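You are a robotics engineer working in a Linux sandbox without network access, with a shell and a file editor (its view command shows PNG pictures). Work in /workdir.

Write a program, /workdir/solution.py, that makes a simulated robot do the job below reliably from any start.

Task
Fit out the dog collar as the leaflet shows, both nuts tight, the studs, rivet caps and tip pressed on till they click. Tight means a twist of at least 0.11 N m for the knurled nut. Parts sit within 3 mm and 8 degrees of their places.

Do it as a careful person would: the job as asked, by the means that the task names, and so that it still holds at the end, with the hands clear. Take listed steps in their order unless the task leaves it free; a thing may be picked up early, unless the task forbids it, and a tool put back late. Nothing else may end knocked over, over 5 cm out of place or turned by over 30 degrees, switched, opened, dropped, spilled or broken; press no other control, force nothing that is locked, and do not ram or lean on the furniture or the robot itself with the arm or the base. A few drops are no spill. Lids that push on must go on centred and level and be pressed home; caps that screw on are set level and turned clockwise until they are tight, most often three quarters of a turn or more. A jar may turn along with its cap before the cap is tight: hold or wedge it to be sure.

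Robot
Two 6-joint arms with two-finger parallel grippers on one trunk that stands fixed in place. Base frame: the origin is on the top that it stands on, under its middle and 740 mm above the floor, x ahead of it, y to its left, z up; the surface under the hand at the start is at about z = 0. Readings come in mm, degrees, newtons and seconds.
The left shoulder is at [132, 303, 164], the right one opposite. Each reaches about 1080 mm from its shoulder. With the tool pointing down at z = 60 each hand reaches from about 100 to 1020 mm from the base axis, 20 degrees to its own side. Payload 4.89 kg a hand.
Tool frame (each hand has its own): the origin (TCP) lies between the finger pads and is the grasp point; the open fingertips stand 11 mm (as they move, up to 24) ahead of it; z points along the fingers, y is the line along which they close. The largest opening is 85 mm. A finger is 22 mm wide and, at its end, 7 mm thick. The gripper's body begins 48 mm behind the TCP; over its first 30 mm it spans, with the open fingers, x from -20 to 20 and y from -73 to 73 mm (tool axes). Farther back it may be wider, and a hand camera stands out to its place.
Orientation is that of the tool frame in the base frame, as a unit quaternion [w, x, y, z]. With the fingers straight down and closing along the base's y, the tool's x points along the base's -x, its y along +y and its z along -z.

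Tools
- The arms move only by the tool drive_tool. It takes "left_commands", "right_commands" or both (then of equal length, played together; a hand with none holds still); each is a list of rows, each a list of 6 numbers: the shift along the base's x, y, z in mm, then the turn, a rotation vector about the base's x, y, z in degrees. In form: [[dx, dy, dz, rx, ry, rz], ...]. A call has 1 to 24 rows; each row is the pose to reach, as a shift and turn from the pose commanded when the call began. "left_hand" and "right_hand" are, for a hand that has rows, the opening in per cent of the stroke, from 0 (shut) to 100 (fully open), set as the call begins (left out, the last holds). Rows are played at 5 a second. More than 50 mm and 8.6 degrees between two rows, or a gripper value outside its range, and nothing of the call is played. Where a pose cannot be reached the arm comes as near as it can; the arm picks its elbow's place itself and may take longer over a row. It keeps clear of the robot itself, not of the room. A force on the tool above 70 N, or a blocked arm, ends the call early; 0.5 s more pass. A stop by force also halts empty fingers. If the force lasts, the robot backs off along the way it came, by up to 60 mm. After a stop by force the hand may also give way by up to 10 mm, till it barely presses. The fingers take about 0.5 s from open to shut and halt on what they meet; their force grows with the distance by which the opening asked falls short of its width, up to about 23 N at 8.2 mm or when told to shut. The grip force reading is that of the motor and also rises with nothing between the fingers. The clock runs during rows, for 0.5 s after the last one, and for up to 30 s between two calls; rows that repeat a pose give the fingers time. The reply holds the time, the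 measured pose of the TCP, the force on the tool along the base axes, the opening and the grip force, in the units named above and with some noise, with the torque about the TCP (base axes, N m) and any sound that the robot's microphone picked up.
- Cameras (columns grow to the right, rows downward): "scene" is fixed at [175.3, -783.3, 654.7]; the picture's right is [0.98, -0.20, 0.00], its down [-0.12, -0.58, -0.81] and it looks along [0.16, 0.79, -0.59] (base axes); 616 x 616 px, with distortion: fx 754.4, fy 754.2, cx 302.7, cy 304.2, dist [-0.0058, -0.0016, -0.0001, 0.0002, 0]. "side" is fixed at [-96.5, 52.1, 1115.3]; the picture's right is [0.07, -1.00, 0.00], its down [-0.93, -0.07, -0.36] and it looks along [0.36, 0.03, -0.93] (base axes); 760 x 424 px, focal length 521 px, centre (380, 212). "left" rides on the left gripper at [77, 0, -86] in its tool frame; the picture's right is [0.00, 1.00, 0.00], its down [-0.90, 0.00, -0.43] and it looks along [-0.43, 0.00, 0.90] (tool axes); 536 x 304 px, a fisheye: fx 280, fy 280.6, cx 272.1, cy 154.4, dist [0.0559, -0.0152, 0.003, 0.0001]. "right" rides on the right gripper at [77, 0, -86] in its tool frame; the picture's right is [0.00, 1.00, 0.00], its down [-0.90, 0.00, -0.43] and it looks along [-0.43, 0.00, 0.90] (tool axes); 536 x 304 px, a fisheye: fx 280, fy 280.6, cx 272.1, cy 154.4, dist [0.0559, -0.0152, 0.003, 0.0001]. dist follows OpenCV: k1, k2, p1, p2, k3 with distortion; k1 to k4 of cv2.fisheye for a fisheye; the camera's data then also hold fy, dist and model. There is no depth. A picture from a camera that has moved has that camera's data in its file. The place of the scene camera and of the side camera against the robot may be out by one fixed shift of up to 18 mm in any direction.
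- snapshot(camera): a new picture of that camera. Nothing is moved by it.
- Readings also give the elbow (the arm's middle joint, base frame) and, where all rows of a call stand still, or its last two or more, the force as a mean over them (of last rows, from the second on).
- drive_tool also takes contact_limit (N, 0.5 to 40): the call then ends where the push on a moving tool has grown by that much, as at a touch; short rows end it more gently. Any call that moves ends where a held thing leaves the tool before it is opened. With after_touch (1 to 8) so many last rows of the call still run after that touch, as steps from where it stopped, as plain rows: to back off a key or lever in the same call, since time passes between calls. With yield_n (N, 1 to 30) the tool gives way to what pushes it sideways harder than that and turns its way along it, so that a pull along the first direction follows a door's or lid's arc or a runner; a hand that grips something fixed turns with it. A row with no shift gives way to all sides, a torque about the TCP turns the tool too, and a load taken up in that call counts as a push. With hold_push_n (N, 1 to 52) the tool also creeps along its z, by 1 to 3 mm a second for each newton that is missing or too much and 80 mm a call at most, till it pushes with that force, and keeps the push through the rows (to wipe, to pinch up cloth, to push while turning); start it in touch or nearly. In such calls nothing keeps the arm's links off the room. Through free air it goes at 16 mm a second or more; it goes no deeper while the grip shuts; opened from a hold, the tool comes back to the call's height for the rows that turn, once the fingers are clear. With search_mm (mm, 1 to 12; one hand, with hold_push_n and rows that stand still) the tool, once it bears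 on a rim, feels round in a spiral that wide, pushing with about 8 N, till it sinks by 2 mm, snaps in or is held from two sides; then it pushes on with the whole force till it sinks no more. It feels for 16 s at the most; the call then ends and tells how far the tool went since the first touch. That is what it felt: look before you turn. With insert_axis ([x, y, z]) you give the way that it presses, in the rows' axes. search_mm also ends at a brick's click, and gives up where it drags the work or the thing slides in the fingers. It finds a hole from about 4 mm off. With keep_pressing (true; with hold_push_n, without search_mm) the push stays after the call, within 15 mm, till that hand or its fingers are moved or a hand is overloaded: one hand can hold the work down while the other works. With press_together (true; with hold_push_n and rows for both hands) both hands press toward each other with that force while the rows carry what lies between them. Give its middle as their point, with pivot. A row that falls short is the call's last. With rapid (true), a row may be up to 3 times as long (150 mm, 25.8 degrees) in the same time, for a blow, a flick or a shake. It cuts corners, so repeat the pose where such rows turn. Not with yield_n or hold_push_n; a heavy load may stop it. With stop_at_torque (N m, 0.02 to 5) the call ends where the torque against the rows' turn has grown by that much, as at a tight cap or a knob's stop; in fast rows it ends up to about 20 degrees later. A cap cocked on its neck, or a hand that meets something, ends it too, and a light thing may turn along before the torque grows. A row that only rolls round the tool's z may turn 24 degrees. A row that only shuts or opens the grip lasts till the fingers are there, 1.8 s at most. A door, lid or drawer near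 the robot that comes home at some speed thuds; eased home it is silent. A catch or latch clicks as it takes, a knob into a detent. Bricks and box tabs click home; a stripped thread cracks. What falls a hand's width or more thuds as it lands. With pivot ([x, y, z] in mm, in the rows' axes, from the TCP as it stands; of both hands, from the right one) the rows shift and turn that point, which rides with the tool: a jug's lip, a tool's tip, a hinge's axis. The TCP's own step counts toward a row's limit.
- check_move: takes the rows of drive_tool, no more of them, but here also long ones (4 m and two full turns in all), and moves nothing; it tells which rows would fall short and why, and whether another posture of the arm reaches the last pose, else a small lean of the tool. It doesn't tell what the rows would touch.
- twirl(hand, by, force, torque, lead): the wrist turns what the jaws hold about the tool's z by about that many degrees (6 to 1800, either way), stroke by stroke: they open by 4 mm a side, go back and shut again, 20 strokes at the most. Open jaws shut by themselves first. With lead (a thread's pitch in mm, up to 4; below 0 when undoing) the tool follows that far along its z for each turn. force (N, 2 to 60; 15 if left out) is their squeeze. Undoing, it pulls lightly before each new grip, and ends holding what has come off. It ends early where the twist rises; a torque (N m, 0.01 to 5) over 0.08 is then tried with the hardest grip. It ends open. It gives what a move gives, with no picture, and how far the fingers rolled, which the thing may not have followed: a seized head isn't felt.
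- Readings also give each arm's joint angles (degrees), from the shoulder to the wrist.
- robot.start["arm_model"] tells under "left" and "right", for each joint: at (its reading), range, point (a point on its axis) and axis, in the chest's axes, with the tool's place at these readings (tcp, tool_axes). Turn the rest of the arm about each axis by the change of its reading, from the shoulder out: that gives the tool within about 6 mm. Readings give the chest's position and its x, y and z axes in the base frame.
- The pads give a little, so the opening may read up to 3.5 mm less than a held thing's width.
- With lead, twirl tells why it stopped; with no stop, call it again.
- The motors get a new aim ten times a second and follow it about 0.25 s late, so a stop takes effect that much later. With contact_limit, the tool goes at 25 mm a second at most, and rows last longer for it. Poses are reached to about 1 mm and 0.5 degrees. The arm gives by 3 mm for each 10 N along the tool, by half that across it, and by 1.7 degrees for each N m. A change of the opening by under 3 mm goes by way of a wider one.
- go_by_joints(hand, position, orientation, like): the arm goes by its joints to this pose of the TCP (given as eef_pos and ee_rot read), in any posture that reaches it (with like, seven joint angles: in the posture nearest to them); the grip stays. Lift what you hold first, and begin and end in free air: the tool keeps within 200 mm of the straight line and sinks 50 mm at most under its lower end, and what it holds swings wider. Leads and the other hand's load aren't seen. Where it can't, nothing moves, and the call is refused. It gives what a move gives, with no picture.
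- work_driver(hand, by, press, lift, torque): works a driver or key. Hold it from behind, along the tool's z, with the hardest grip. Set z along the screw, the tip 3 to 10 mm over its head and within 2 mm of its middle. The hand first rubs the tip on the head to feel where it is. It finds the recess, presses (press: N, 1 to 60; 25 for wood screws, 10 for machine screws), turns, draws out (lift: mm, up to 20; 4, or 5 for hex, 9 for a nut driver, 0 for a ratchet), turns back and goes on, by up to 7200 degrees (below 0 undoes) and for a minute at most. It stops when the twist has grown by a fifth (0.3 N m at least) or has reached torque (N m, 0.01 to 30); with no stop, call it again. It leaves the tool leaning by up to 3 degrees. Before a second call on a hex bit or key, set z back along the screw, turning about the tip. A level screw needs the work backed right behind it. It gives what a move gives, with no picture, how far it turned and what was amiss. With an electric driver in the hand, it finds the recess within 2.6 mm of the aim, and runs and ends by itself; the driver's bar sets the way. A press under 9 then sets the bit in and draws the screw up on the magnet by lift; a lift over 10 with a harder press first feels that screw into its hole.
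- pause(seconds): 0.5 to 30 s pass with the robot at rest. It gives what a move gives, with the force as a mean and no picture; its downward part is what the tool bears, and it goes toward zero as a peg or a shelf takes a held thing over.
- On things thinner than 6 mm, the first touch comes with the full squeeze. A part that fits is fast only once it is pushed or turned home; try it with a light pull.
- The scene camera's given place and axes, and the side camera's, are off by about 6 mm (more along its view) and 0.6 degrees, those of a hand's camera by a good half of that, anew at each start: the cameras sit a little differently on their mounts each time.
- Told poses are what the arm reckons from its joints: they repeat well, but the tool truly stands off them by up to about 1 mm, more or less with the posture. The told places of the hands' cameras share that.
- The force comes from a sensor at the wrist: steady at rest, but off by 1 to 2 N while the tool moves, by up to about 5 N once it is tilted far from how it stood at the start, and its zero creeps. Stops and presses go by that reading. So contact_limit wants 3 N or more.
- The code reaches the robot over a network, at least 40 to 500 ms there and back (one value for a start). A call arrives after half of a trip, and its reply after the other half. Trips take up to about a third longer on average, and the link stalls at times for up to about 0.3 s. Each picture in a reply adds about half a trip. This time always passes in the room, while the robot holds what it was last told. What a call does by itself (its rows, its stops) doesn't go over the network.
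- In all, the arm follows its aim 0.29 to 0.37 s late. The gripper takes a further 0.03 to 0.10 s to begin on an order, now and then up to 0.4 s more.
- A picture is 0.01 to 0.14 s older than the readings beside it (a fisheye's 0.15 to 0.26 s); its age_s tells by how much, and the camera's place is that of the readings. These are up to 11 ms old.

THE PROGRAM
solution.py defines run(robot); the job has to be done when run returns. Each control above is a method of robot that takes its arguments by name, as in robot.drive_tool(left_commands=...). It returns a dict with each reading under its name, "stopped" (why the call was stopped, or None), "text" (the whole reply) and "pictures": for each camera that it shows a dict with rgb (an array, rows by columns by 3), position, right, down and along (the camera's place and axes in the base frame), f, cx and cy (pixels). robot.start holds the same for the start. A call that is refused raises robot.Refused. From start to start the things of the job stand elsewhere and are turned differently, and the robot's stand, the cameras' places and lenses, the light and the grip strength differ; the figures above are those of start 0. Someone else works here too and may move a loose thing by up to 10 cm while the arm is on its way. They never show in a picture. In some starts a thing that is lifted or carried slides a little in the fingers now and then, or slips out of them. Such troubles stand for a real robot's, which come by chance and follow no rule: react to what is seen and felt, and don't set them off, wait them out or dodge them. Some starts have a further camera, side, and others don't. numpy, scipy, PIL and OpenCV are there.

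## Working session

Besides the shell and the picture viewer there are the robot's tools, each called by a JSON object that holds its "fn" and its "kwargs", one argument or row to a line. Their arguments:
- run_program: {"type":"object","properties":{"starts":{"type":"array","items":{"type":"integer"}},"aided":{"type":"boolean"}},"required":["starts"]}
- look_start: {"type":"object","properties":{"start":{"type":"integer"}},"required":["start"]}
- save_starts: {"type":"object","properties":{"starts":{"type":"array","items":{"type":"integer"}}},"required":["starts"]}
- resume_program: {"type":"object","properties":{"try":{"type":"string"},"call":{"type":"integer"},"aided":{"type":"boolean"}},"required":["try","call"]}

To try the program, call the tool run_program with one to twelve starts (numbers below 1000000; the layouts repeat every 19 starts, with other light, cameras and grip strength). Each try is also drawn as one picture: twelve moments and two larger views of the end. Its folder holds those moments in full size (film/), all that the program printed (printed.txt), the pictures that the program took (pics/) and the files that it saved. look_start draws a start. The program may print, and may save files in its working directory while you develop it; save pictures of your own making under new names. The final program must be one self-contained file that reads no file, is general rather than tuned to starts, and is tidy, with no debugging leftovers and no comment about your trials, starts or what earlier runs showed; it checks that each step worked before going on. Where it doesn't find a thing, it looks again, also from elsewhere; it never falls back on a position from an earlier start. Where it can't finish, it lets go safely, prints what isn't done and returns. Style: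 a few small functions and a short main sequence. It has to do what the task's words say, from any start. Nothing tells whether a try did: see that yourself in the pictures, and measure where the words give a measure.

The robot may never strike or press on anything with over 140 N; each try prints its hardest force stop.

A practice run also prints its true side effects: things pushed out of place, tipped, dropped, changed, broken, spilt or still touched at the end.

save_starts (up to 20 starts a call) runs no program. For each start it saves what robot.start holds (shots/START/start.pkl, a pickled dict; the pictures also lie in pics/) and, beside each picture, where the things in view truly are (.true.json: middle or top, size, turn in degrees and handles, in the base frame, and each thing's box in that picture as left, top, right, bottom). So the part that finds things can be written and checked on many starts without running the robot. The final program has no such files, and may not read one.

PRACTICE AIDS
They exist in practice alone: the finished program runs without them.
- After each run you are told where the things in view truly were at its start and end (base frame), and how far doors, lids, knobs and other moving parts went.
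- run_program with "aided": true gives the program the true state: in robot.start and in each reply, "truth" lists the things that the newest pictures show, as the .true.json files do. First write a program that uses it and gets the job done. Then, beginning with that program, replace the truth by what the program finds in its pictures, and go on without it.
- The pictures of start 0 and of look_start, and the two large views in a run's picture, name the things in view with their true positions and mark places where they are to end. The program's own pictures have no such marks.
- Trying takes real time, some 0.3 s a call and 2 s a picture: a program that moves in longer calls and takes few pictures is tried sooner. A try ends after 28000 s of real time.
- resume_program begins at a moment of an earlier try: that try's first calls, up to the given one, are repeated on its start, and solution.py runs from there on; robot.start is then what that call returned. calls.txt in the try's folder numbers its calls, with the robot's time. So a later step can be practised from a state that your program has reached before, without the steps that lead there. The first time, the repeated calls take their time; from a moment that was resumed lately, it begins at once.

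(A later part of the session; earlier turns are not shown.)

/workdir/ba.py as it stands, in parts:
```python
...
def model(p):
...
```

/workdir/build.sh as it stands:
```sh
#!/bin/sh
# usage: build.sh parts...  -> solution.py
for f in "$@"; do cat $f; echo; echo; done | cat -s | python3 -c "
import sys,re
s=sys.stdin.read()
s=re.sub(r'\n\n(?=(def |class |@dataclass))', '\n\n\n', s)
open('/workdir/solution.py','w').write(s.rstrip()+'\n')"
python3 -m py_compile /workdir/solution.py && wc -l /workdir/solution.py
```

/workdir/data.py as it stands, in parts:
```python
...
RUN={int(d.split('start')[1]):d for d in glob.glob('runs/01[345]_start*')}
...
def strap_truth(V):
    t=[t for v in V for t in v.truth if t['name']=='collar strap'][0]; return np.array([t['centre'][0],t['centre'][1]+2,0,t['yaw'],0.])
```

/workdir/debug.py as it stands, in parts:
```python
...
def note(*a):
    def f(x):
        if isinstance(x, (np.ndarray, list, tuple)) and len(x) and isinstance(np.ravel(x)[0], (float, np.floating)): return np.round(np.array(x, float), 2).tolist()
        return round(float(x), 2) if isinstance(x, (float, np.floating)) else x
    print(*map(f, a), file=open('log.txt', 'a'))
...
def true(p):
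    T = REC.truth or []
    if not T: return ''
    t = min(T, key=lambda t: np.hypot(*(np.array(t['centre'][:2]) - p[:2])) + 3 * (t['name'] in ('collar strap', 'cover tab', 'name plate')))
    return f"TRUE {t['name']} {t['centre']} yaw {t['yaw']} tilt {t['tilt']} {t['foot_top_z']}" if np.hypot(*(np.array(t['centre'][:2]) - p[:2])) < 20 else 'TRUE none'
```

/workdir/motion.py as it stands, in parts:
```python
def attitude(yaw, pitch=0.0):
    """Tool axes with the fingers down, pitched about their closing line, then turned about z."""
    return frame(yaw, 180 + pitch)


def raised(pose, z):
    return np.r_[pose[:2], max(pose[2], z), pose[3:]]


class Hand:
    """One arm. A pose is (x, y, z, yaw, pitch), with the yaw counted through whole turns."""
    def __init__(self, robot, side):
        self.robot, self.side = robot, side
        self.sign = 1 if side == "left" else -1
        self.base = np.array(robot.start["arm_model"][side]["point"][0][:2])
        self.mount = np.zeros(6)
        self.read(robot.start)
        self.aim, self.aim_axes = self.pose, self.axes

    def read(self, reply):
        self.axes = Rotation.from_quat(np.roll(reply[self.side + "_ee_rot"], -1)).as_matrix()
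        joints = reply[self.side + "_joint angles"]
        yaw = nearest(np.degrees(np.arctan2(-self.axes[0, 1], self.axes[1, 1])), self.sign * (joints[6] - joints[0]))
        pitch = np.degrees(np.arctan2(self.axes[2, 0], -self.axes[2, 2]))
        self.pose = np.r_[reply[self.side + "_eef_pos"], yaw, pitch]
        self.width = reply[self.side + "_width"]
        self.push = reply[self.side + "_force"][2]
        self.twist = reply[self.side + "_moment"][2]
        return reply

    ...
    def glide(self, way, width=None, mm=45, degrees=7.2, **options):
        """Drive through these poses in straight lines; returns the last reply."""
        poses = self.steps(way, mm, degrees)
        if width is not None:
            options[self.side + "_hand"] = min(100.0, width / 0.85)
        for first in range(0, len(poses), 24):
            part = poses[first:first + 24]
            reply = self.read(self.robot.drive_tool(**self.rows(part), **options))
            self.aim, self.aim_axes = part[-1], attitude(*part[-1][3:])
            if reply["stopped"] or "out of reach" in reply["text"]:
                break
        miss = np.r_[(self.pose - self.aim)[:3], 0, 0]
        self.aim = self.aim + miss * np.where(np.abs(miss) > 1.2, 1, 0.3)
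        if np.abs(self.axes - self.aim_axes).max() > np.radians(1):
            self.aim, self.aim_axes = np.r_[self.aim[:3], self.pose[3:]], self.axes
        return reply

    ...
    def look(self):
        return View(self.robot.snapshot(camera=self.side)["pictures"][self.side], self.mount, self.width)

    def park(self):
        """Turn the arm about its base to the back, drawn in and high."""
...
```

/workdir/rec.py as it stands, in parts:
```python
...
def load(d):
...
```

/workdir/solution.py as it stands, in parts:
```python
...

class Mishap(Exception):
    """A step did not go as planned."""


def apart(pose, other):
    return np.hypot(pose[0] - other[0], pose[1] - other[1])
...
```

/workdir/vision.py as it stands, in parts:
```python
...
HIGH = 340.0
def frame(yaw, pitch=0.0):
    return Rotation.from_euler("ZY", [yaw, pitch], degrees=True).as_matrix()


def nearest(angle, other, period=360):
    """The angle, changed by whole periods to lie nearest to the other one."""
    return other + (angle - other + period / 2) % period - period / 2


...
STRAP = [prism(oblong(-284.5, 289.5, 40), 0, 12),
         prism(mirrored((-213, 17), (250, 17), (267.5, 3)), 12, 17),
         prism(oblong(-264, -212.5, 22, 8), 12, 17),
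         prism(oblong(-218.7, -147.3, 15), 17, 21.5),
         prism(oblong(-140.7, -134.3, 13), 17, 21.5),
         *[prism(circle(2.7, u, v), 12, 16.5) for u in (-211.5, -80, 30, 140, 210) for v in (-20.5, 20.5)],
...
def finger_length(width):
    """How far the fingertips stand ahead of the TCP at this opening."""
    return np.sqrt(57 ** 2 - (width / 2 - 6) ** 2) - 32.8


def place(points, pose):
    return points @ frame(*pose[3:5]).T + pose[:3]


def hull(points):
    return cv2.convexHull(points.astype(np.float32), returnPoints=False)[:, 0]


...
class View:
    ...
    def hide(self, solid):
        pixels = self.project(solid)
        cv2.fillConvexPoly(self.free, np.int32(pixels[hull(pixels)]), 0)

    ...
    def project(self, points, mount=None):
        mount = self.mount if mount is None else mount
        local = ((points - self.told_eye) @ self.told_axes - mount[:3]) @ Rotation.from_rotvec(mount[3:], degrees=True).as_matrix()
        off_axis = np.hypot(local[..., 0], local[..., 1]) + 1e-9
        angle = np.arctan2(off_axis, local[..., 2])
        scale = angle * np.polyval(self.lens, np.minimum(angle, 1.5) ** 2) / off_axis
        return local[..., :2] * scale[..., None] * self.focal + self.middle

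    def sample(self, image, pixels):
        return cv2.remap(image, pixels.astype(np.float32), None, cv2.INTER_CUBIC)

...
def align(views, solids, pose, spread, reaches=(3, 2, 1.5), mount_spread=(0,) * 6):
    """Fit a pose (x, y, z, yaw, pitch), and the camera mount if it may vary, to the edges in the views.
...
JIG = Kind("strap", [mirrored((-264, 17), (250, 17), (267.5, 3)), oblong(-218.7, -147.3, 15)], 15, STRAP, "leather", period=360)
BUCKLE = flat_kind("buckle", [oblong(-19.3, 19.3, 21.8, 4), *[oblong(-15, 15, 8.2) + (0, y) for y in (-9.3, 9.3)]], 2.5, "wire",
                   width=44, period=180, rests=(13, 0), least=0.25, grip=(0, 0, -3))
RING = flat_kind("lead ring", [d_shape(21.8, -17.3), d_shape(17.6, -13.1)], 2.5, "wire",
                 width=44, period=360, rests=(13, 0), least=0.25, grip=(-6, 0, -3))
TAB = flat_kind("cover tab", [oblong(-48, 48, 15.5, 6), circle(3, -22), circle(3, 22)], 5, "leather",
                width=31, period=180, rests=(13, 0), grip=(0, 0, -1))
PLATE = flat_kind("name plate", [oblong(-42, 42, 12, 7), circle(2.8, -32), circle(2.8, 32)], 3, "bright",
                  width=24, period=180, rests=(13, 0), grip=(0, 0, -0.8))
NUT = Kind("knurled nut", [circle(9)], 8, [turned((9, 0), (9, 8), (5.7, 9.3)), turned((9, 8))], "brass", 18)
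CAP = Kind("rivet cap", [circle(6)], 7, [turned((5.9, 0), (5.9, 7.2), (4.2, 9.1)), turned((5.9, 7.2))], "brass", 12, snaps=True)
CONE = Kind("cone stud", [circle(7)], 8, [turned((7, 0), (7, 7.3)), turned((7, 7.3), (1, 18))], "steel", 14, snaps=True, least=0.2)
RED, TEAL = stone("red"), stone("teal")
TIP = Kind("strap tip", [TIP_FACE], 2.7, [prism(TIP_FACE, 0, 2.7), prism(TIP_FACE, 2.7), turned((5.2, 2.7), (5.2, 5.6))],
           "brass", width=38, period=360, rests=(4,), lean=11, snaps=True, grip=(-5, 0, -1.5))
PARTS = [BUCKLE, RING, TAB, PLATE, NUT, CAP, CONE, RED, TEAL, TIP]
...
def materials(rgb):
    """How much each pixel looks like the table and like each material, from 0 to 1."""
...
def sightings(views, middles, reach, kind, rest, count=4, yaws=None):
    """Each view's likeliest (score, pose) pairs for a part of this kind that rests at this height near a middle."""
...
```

```bash
cd /workdir && python3 - <<'EOF'
s=open('motion.py').read()
s=s.replace('''def attitude(yaw''','''class Mishap(Exception):
    """A step did not go as planned."""


def attitude(yaw''',1)
s=s.replace('''        self.mount = np.zeros(6)
''','''        self.mount, self.clicked = np.zeros(6), False
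''')
s=s.replace('''        self.push = reply[self.side + "_force"][2]
        self.twist = reply[self.side + "_moment"][2]
''','''        self.clicked = self.clicked or "heard: snap" in reply.get("text", "")
''')
s=s.replace('''"""Drive through these poses in straight lines; returns the last reply."""''','''"""Drive through these poses in straight lines; returns why it was stopped, if it was."""''')
s=s.replace('''self.axes
        return reply

    def grip(self, width):
        return self.glide''','''self.axes
        if "left the tool" in reply["text"]:
            raise Mishap("the part slipped out of the fingers")
        return reply["stopped"]

    def grip(self, width):
        self.glide''')
open('motion.py','w').write(s)
s=open('vision.py').read()
s=s.replace('''width=44, period=180, rests=(13, 0), least=0.25, grip=(0, 0, -3))''','''width=44, period=180, rests=(13, 0), least=0.25, grip=(0, 0, -1.8))''')
open('vision.py','w').write(s)
EOF
cat > job.py <<'EOF'
STEPS = [(BUCKLE, -239, 17), (RING, -129, 17), (TAB, -183, 21.5), (NUT, -205, 32), (NUT, -161, 32),
         (PLATE, 30, 17), (CAP, -2, 20), (CAP, 62, 20), (TEAL, -95, 17), (CONE, -63, 17), (RED, -31, 17),
         (RED, 91, 17), (CONE, 123, 17), (TEAL, 155, 17), (TIP, 250, 17)]
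LOOKOUTS = np.array([(390, 330, 250, 0, 5), (390, 100, 250, 0, 5), (390, -150, 250, 0, 5), (390, -400, 250, 0, 5),
                     (330, -520, 250, 0, 45), (330, -310, 250, 0, 45), (320, -110, 250, 0, 42),
                     (320, 100, 250, 0, 42), (320, 300, 250, 0, 42)], float)
CARRY = 72.0
YAWS = (-115, 145)
MARGIN = 9.0
THREAD = 0.8
TIGHT = 0.12


def apart(pose, other):
    return np.hypot(pose[0] - other[0], pose[1] - other[1])


def backed(pose, distance):
    """The tool pose drawn back along the fingers."""
    return np.r_[pose[:3] - distance * attitude(*pose[3:])[:, 2], pose[3:]]


def lift(z):
    return np.array([0, 0, z, 0, 0])


def spin(degrees):
    return np.array([0, 0, 0, degrees, 0])


@dataclass
class Lead:
    """A place where a part was seen."""
    score: float
    kind: Kind
    pose: np.ndarray


@dataclass
class Hold:
    """How a part sits in the hand."""
    kind: Kind
    offset: np.ndarray  # its origin in the tool frame
    turn: float         # its yaw less the tool's
    level: float        # the tool's pitch at which it is level

    def tool_pose(self, origin, yaw, lean=0.0):
        pitch = self.level + lean * np.cos(np.radians(self.turn))
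        return np.r_[origin[:3] - attitude(yaw, pitch) @ self.offset, yaw, pitch]


class Bench:
    """The hand at work and what it holds, the strap with what is fitted to it, and what was seen on the table."""

    def __init__(self, hand):
        self.hand, self.hold = hand, None
        self.strap, self.model = np.array([390.0, 0, 0, -90, 0]), list(STRAP)
        self.views, self.leads, self.lost = [], [], None

    def route(self, pose):
        """A way over the table in front of the jig that keeps away from the leaflet and the robot's columns."""
        start, end = raised(self.hand.aim, CARRY), raised(pose, CARRY)
        beside = max(min(start[1], end[1]) - self.hand.base[1], 0)
        near = max(240, self.hand.base[0] + np.sqrt(max(265 ** 2 - beside ** 2, 0)))
        far = max(near, self.strap[0] - 60 * (abs(start[1] - end[1]) > 100))
        lane = [np.r_[np.clip(p[0], near, far), p[1:]] for p in (start, end)]
        return [start, *(lane if apart(start, end) > 60 else []), end, pose]

    def go(self, pose, width=None):
        stopped = self.hand.glide(self.route(pose), width)
        if stopped or np.linalg.norm((self.hand.pose - pose)[:3]) > 8:
            raise Mishap(stopped or "the arm fell short")

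    def look_from(self, pose, width=None):
        self.go(pose, width)
        return self.hand.look()

    def let_go(self):
        hold, self.hold = self.hold, None
        self.hand.grip(max(self.hand.width, hold.kind.width) + MARGIN)

    def along(self, pose):
        """The place in the strap's own frame."""
        return (pose[:3] - self.strap[:3]) @ frame(self.strap[3])

    def spot(self, u, z, strap=None):
        strap = self.strap if strap is None else strap
        return np.r_[place(np.array([u, 0, z]), strap), strap[3], 0]

    def strap_in(self, view, kind, part):
        """The strap's pose in a close view that also shows this part."""
        view.hide(place(np.vstack(kind.solids), part))
        strap, share = align([view], self.model, self.strap, [1.5, 1.5, 1, 0.2, 0.1])
        note("STRAP", share, (strap - self.strap))  # dev
        return strap if share > 0.4 else self.strap


def find_strap(bench):
    """Find the strap from high up; returns the picture that shows it."""
    for y in (20, -200, 220):
        view = bench.look_from(np.array([390, y, HIGH, 0, 10]), 85)
        fits = [align([view], STRAP, pose, [20, 20, 0, 3, 0], (6, 4, 3, 2))
                for _, pose in sightings([view], [view.focus], 350, JIG, 0)]
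        pose, share = max(fits, key=lambda fit: fit[1])
        if share > 0.56:
            bench.strap = np.r_[pose[:3], nearest(pose[3], 0), 0]
            return view
    raise Mishap("the strap was not found")


def calibrate(bench, far):
    """Fit the strap's place and the camera's mount to far views and to near views from three sides."""
    near = [bench.look_from(np.r_[bench.spot(-150, CARRY)[:3], yaw, 0]) for yaw in (0, -90, 90)]
    for views, reaches in ((far + near[:1], (6, 4, 3)), (far + near, (16, 12, 9, 7, 5, 3, 2, 1.5, 1.5))):
        bench.strap, share = align(views, STRAP, bench.strap, [8, 8, 0, 1, 0], reaches, [4, 4, 6, 0.4, 0.4, 0.4])
    note("CALIB", bench.strap, share, bench.hand.mount)  # dev
    if share < 0.6:
        raise Mishap("the camera could not be calibrated on the strap")


def identify(views, middles, reach, kinds, rests=None):
    """Leads for parts of these kinds; of several at one place only the best is kept."""
    leads = []
    for kind in kinds:
        for rest in rests or kind.rests[:1]:
            found = sightings(views, middles, reach, kind, rest)
            for score, pose in found:
                again = [other for other, where in found if apart(pose, where) < 5][1:] or [0.5 * score]
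                leads.append(Lead(0.7 * score + 0.3 * again[0] if len(views) > 1 else score, kind, pose))
    kept = []
    for lead in sorted(leads, key=lambda lead: -lead.score):
        if all(apart(lead.pose, other.pose) > max(lead.kind.radius, other.kind.radius, 12) * 0.8 for other in kept):
            kept.append(lead)
    return [lead for lead in kept if lead.score > lead.kind.least * (0.7 if reach > 100 else 1)]


def lookalikes(kind):
    return [other for other in PARTS if abs(other.radius - kind.radius) < 5]


def note_leads(bench, leads):
    """Remember the leads that lie on the free table, those among the other job's things last."""
    for lead in leads:
        u, v, _ = bench.along(lead.pose)
        if lead.pose[0] < bench.strap[0] + 230 and (abs(u) > 315 or abs(v) > 40):
            lead.score *= 0.5 if u < -430 else 1
            bench.leads = [old for old in bench.leads if apart(old.pose, lead.pose) > 8] + [lead]


def survey(bench):
    far = [find_strap(bench)]
    bench.views = [bench.look_from(pose) for pose in LOOKOUTS]
    calibrate(bench, far + bench.views[:4])
    note_leads(bench, identify(bench.views, [view.focus for view in bench.views], 270, PARTS))
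    for lead in [l for l in bench.leads if l.score > l.kind.least]: note("LEAD", lead.kind.name, lead.score, lead.pose, true(lead.pose))  # dev


def look_again(bench, kind, lookout):
    view = bench.look_from(lookout, 85)
    leads = identify([view], [view.focus], 300, lookalikes(kind), kind.rests)
    note_leads(bench, [lead for lead in leads if lead.kind is kind])


def leads_for(bench, kind):
    """Yield places to try for a part of this kind, best first, looking round again when they run out."""
    def remembered():
        while leads := [lead for lead in bench.leads if lead.kind is kind]:
            best = max(leads, key=lambda lead: lead.score)
            bench.leads = [lead for lead in bench.leads if lead is not best]
            yield best.pose

    yield from remembered()
    here = bench.hand.aim if bench.lost is None else bench.lost
    for lookout in sorted(LOOKOUTS, key=lambda pose: apart(here, pose - [4 * pose[4], 0, 0, 0, 0])):
        look_again(bench, kind, lookout)
        yield from remembered()


def locate(view, kind, guess):
    """The part's exact pose if the close view shows it near the guess."""
    for lead in identify([view], [guess], 12, lookalikes(kind), [guess[2]]):
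        if lead.kind is kind:
            pose, share = align([view], kind.solids, lead.pose, [2, 2, 0, 4 * bool(kind.period), 0])
            note("LOCATE", kind.name, lead.score, share, pose, true(pose))  # dev
            if kind.colour == "wire" or share > 0.3:
                return lead.pose if kind.colour == "wire" else pose
    raise Mishap(f"no {kind.name} is there")


def grasp_pose(kind, pose, yaw, tilt, width):
    """The tool pose that grips the part: with tilted fingers near their lower corner, crosswise beside its rest."""
    pitch = tilt + pose[4] * np.cos(np.radians(pose[3] - yaw))
    axes = attitude(yaw, pitch)
    shift = 11 - min(11, 1 + 1.3 / np.tan(np.radians(tilt + 1e-3)))
    tips = place(np.array(kind.grip, float), pose) + shift * axes[:, 0]
    if width != kind.width:
        tips += frame(yaw) @ (15, 0, 0.3)
    tips[2] = max(tips[2], (0.9 if tilt else 0.3) + 11 * abs(axes[2, 0]))
    return np.r_[tips - finger_length(width) * axes[:, 2], yaw, pitch]


def crowding(view, kind, pose):
    """A function that tells what share of the room that the fingers need at a tool pose is not bare table."""
    taken = np.where(view.free, 1 - view.materials["table"], 0.3).astype(np.float32)
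    own = view.project(place(np.vstack(kind.solids) * (1.25, 1.25, 1.1), pose))
    cv2.fillConvexPoly(taken, np.int32(own[hull(own)]), 0)

    def share(grasp, width):
        x, y = np.meshgrid(np.linspace(-14, 14, 15), np.linspace(2, MARGIN / 2 + 11, 10) + width / 2)
        tips = np.dstack([np.r_[x, x], np.r_[y, -y], np.full((20, 15), finger_length(width))])
        points = (tips @ attitude(*grasp[3:]).T + grasp[:3]) * (1, 1, 0) + (0, 0, 5)
        return np.mean(view.sample(taken, view.project(points)) > 0.5)
    return share


def grips(kind, pose):
    """The tool yaws at which the part can be gripped, each with the width between the fingers."""
    if not kind.period:
        return [(yaw, kind.width) for yaw in range(-105, YAWS[1], 15)]
    pairs = [(pose[3] + turn, kind.width) for turn in range(-540, 361, 180)]
    if kind is BUCKLE:
        pairs += [(yaw + 90, np.ptp(kind.face[0][:, 0])) for yaw, _ in pairs]
    return [(yaw, width) for yaw, width in pairs if YAWS[0] <= yaw <= YAWS[1]]


def plan_grasp(bench, kind, pose, view=None):
    """The cheapest (tool pose, width, tilt) that the arm reaches and that leaves room for the fingers."""
    hand, options = bench.hand, []
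    room = crowding(view, kind, pose) if view and not kind.period else lambda *_: 0
    behind = pose[0] > bench.strap[0]
    for yaw, width in grips(kind, pose):
        for tilt in (0,) if behind else (0, 15, 25, 35, 45):
            grasp = grasp_pose(kind, pose, yaw, tilt, width)
            if apart(backed(grasp, 260), hand.base) > 225:
                cost = 300 * room(grasp, width) + tilt + 50 * (width != kind.width) + abs(yaw) * (0.1 if behind else 0.02)
                options.append((cost, grasp, width, tilt))
    for _, grasp, width, tilt in sorted(options, key=lambda option: option[0]):
        if hand.reaches(bench.route(backed(grasp, 95)) + [grasp]):
            note("PLAN", grasp, width, tilt, "cost", _)  # dev
            return grasp, width, tilt
    raise Mishap(f"the {kind.name} is out of reach")


def pick(bench, kind, guess):
    """Take up the part near the guess; tells whether it can be seated in that grip."""
    hand = bench.hand
    hand.grip(kind.width + MARGIN)
    grasp, width, tilt = plan_grasp(bench, kind, guess)
    view = bench.look_from(backed(grasp, 95))
    pose = locate(view, kind, guess)
    grasp, width, tilt = plan_grasp(bench, kind, pose, view)
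    bench.go(backed(grasp, 95), width + MARGIN)
    hand.glide([backed(grasp, 28)], mm=20)
    pose = locate(hand.look(), kind, pose)
    yaw = nearest(pose[3], grasp[3], 90) if kind.period else grasp[3]
    grasp = grasp_pose(kind, pose, yaw, tilt, width)
    hand.glide([backed(grasp, 24), backed(grasp, 4), grasp], mm=4, contact_limit=5)
    if hand.pose[2] > grasp[2] + 2:
        hand.glide([backed(grasp, 40)])
        raise Mishap("the fingers met something")
    hand.grip(0)
    offset = (pose[:3] - hand.pose[:3]) @ hand.axes * (1, 0, 1)
    bench.hold = Hold(kind, offset, nearest(pose[3] - yaw, 0) if kind.period else 0, tilt)
    if not -3.5 < hand.width - width < 1.5 or hand.glide([hand.aim + lift(15)], mm=5, contact_limit=8):
        bench.let_go()
        raise Mishap(f"the {kind.name} was missed")
    return width == kind.width and (not tilt or kind.snaps and not kind.period)


def free_place(bench, kind):
    """A bare piece of table in front of the strap, with room for the part and the fingers, near the hand."""
    x, y = np.meshgrid(np.arange(90.0, bench.strap[0], 2), np.arange(-300.0, 330, 2))
    grid = np.dstack([x, y, np.full_like(x, 3)])
    votes = sum(view.sample(view.free * (view.materials["table"] - 0.4), view.project(grid)) for view in bench.views)
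    room = 2 * cv2.distanceTransform(np.pad(np.uint8(votes > 0), 1), cv2.DIST_L2, 5)[1:-1, 1:-1]
    room *= (x > 160) & (np.hypot(x - 60, np.abs(y) - 420) > 280)
    needed = max(kind.radius + 10, kind.width / 2 + 24)
    worth = np.minimum(room, needed) - 0.02 * np.hypot(x - bench.hand.aim[0], y - bench.hand.aim[1])
    note("ROOM", room.ravel()[worth.argmax()], needed)  # dev
    return grid.reshape(-1, 3)[worth.argmax()]


def put_down(bench):
    """Set the held part on the table and remember where."""
    hand, hold, kind = bench.hand, bench.hold, bench.hold.kind
    origin = np.r_[free_place(bench, kind)[:2], kind.rests[-1]]
    pose = hold.tool_pose(origin, 0, kind.lean)
    bench.go(pose + lift(20))
    hand.glide([pose + lift(-2)], mm=1.5, contact_limit=3)
    if hand.pose[2] > pose[2] + 4:
        hand.glide([pose + lift(-2)], mm=1, contact_limit=3)
    bench.let_go()
    bench.leads.append(Lead(2, kind, np.r_[origin, hold.turn, kind.lean]))


def fetch(bench, kind):
    """Find a part of this kind and take it up in a grip that suits its seat."""
    if bench.hold:
        put_down(bench)
    for _, guess in zip(range(10), leads_for(bench, kind)):
        try:
            if pick(bench, kind, guess):
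                return
        except Mishap as mishap:
            note("PICK FAILED", mishap)  # dev
            if bench.hold:
                raise
            bench.lost = guess
        else:
            put_down(bench)
    raise Mishap(f"no {kind.name} could be taken up")


def held_pose(view, hold, yaw):
    """Where the picture shows the held part, unless it has slid too far in the fingers."""
    kind, loose = hold.kind, bool(hold.kind.period)
    due = np.r_[view.tcp + view.tool_axes @ hold.offset, yaw + hold.turn, 0]
    fits = [align([view], kind.solids, due + np.r_[shift * view.tool_axes[:, 0], 0, 0], [1.5, 1.5, 0, loose, 3 * loose])
            for shift in (0, 2.5, -2.5, 5)]
    pose, share = max(fits, key=lambda fit: fit[1] - 0.05 * apart(fit[0], due))
    note("HELD", kind.name, "fit", share, (pose - due)[:3] @ view.tool_axes, pose[4], [f[1] for f in fits], due, true(due))  # dev
    if share < 0.3 or apart(pose, due) > 1.8 or abs(pose[4]) > 4:
        raise Mishap(f"the {kind.name} has slid in the fingers")
    return (pose + due) / 2


def aim_at_seat(bench, u, z):
    """Carry the part over its seat; returns the tool pose that seats it, from one picture of both."""
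    hold, kind = bench.hold, bench.hold.kind
    yaw = nearest(bench.strap[3] - hold.turn, 0) if kind.period else YAWS[1] - 10 if kind is NUT else 90
    view = bench.look_from(hold.tool_pose(bench.spot(u, 42), yaw))
    part = held_pose(view, hold, yaw)
    return np.r_[view.tcp + (bench.spot(u, z, bench.strap_in(view, kind, part)) - part)[:3], yaw, hold.level]


def lower(hand, pose, depth, force):
    """Go down to this depth under the pose or till the part bears; returns how high over the pose that is."""
    hand.glide([pose + lift(-depth)], mm=1.3, contact_limit=force)
    note("LOWERED", force, hand.pose - pose, hand.clicked)  # dev
    return hand.pose[2] - pose[2]


def regrip(hand, pose):
    hand.grip(NUT.width + 8)
    hand.glide([np.r_[hand.aim[:3], pose[3:]], pose], degrees=23)
    hand.grip(0)


def wring(hand, pose):
    """Twist the nut slowly, and on while the fingers slip; tells whether the twist got high enough."""
    regrip(hand, pose)
    reached = hand.glide([hand.aim - spin(120)], degrees=6, stop_at_torque=TIGHT)
    note("WRING", bool(reached), hand.pose[3] - pose[3], true(hand.pose))  # dev
    hand.glide([hand.aim - spin(50)], degrees=6)
    return reached


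def tighten(hand):
    """Turn the nut down stroke by stroke till it is tight."""
    top = hand.aim
    for stroke in range(12):
        pose = top + lift(-THREAD * min(stroke * 250 / 360, 6))
        if stroke:
            regrip(hand, pose)
        stopped = hand.glide([hand.aim - spin(250)], degrees=23, stop_at_torque=0.13)
        note("STROKE", stroke, bool(stopped), true(hand.pose))  # dev
        if (stopped or stroke >= 8) and wring(hand, pose) and wring(hand, pose):
            return
    raise Mishap("the nut does not get tight")


def press_on_top(hand, kind, seat):
    """Press the part home with the shut fingers."""
    pose = np.r_[seat[:3], hand.aim[3], 0] + lift(np.vstack(kind.solids)[:, 2].max() + finger_length(0))
    hand.glide([hand.aim + lift(22), pose + lift(12)], mm=10)
    hand.grip(0)
    height = lower(hand, pose, 10, 22)
    hand.glide([pose + lift(12)], mm=6)
    if not hand.clicked and abs(height) > 3:
        raise Mishap(f"the {kind.name} does not click")


def seat(bench, u, z):
    """Set the held part on its seat, make it fast and let go."""
    hand, kind = bench.hand, bench.hold.kind
    pose = aim_at_seat(bench, u, z)
    hand.clicked = False
    hand.glide([np.r_[pose[:2], hand.aim[2], pose[3:]], pose + lift(min(12, 40 - z))], mm=4)
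    if lower(hand, pose, 1.5, 4) > 3 and lower(hand, pose, 1.5, 4) > 3 and kind.colour != "wire":
        hand.glide([hand.aim], hold_push_n=14 if kind is TIP else 8, search_mm=2.5)
        note("SEARCHED", hand.pose - pose, hand.clicked)  # dev
    if hand.pose[2] > pose[2] + 3.5 and not hand.clicked:
        raise Mishap(f"the {kind.name} does not go on")
    if kind.snaps and not hand.clicked:
        lower(hand, pose, 5, 11)
    if kind is NUT:
        tighten(hand)
    bench.let_go()
    if kind.snaps and not hand.clicked:
        press_on_top(hand, kind, bench.spot(u, z))


def inspect(bench, kind, u, z):
    """Check in a picture that a part which is not fastened lies in its place; add the part to the strap's model."""
    bench.hand.glide([bench.hand.aim + lift(10)], mm=5)
    view = bench.look_from(backed(bench.hand.aim, 40))
    due = bench.spot(u, z - 6 * THREAD * (kind is NUT))
    score, seen = sightings([view], [due], 8, kind, due[2], 1, list(due[3] + np.arange(-12, 13, 2)) if kind.period else None)[0]
    pose, share = align([view], kind.solids, due, [1.5, 1.5, 0, 2 * bool(kind.period), 0], (4, 3, 2, 1.5))
    strap = bench.strap_in(view, kind, pose)
    note("SEATED", kind.name, score, (seen - bench.spot(u, z, strap))[[0, 1, 3]], share, (pose - bench.spot(u, z, strap))[[0, 1, 3]], due, true(due))  # dev
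    if not kind.snaps and kind is not NUT and (share < 0.4 or apart(pose, bench.spot(u, z, strap)) > 2.5):
        bench.leads.append(Lead(2, kind, seen))
        raise Mishap(f"the {kind.name} is not in its place")
    bench.model += [place(solid, np.r_[bench.along(pose), pose[3] - bench.strap[3], 0]) for solid in kind.solids]


def fit(bench, kind, u, z):
    """Fetch a part, seat it and check it, with further attempts where that goes wrong."""
    for attempts_left in range(5, -1, -1):
        try:
            note("=====", kind.name, u)  # dev
            fetch(bench, kind)
            seat(bench, u, z)
            return inspect(bench, kind, u, z)
        except Mishap as mishap:
            note("MISHAP", mishap); print(kind.name, mishap)  # dev
            if bench.hold and bench.hand.width < 3:
                bench.hold, bench.lost = None, bench.hand.pose
                REC.robot.snapshot(camera="scene"); bench.hand.look(); note("DROPPED", bench.lost, [(t['centre'], t['tilt']) for t in REC.truth or [] if t['name'].split()[-1] == kind.name.split()[-1]])  # dev
            if not attempts_left:
                raise


def run(robot):
    bench, todo = Bench(Hand(robot, "right")), list(STEPS)
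    try:
        Hand(robot, "left").park()
        bench.hand.glide([raised(bench.hand.aim, HIGH)])
        survey(bench)
        while todo:
            fit(bench, *todo[0])
            del todo[0]
    except (Mishap, robot.Refused) as trouble:
        print(f"Stopped: {trouble}. Not fitted:", ", ".join(kind.name for kind, *_ in todo))
    if bench.hold:
        put_down(bench)
    bench.go(np.array([330, 0, 250, 0, 0.0]))
EOF
./build.sh vision.py motion.py job.py debug.py && cat > t_room.py <<'EOF'
from data import *
import solution as S, types
S.note=lambda *a: print('   ',np.round(a[1],0),end='')
for L in range(19):
    V=views(RUN[L]) 
    b=types.SimpleNamespace(views=V[1:10],strap=np.array([0,0,0.]),hand=types.SimpleNamespace(aim=np.array([330,0,0.])))
    import json,glob
    t=[t for f in glob.glob(f'shots/{L}/**/*.true.json',recursive=True) for t in json.load(open(f))['things'] if t['name']=='collar strap'][0]
    b.strap[0]=t['centre'][0]
    print(L,[S.free_place(b,k)[:2].tolist() for k in (S.TAB,S.BUCKLE,S.NUT)])
EOF
cat data.py; python3 t_room.py
```

```text
893 /workdir/solution.py
from vt import *
import time,re,os
np.set_printoptions(precision=2,suppress=True,linewidth=170)
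RUN={int(d.split('start')[1]):d for d in glob.glob('runs/01[345]_start*')}
def views(d,n=None):
    mount=np.zeros(6); out=[]; w=85
    for name,kw,r in load(d):
        if 'right_width' in r: w=r['right_width']; last=r
        if name=='snapshot':
            v=View(list(r['pictures'].values())[0],mount,w); v.truth=r.get('truth') or []; v.reading=last; out.append(v)
            if len(out)==n: break
    return out
def strap_truth(V):
    t=[t for v in V for t in v.truth if t['name']=='collar strap'][0]; return np.array([t['centre'][0],t['centre'][1]+2,0,t['yaw'],0.])
    59.0    46.0    34.00 [[210.0, 64.0], [226.0, 64.0], [274.0, -10.0]]Traceback (most recent call last):
  File "/workdir/t_room.py", line 8, in <module>
    t=[t for f in glob.glob(f'shots/{L}/**/*.true.json',recursive=True) for t in json.load(open(f))['things'] if t['name']=='collar strap'][0]
      ~~~~~~~~~~~~~~~~~~~~~~~~~~~~~~~~~~~~~~~~~~~~~~~~~~~~~~~~~~~~~~~~~~~~~~~~~~~~~~~~~~~~~~~~~~~~~~~~~~~~~~~~~~~~~~~~~~~~~~~~~~~~~~~~~~~~~^^^
IndexError: list index out of range
```

```bash
cd /workdir && python3 - <<'EOF'
s=open('t_room.py').read()
s=s[:s.index("    import json")]+"    b.strap=strap_truth(V)\n    print(' L',L,[S.free_place(b,k)[:2].tolist() for k in (S.TAB,S.BUCKLE,S.NUT)])\n"
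open('t_room.py','w').write(s)
EOF
python3 t_room.py
```

```text
    59.0    46.0    34.0 L 0 [[210.0, 64.0], [226.0, 64.0], [274.0, -10.0]]
    59.0    46.0    34.0 L 1 [[240.0, -72.0], [254.0, -56.0], [266.0, -46.0]]
    60.0    46.0    33.0 L 2 [[198.0, -96.0], [256.0, -66.0], [318.0, 18.0]]
    60.0    46.0    34.0 L 3 [[296.0, -18.0], [310.0, -6.0], [322.0, 0.0]]
    59.0    46.0    34.0 L 4 [[214.0, -102.0], [310.0, -88.0], [320.0, -74.0]]
    60.0    46.0    34.0 L 5 [[194.0, 10.0], [208.0, 0.0], [220.0, 0.0]]
    60.0    46.0    34.0 L 6 [[320.0, 104.0], [336.0, 80.0], [334.0, 62.0]]
    59.0    46.0    34.0 L 7 [[298.0, 160.0], [308.0, -78.0], [318.0, -14.0]]
    60.0    46.0    34.0 L 8 [[190.0, 0.0], [204.0, 0.0], [216.0, 0.0]]
    60.0    46.0    34.0 L 9 [[296.0, 0.0], [310.0, 0.0], [322.0, 0.0]]
    60.0    46.0    34.0 L 10 [[290.0, -128.0], [304.0, -100.0], [314.0, -16.0]]
    59.0    46.0    34.0 L 11 [[242.0, 8.0], [308.0, 26.0], [322.0, 4.0]]
    59.0    47.0    33.0 L 12 [[296.0, 172.0], [240.0, -48.0], [318.0, -28.0]]
    53.0    46.0    34.0 L 13 [[162.0, -144.0], [206.0, -136.0], [218.0, 18.0]]
    59.0    46.0    34.0 L 14 [[248.0, 0.0], [262.0, 0.0], [274.0, 0.0]]
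    59.0    46.0    34.0 L 15 [[168.0, 0.0], [182.0, 0.0], [194.0, 0.0]]
    60.0    46.0    34.0 L 16 [[294.0, -36.0], [308.0, -20.0], [320.0, -6.0]]
    60.0    46.0    34.0 L 17 [[224.0, -50.0], [246.0, -36.0], [268.0, -24.0]]
    56.0    46.0    34.0 L 18 [[162.0, -56.0], [206.0, -42.0], [218.0, -30.0]]
```

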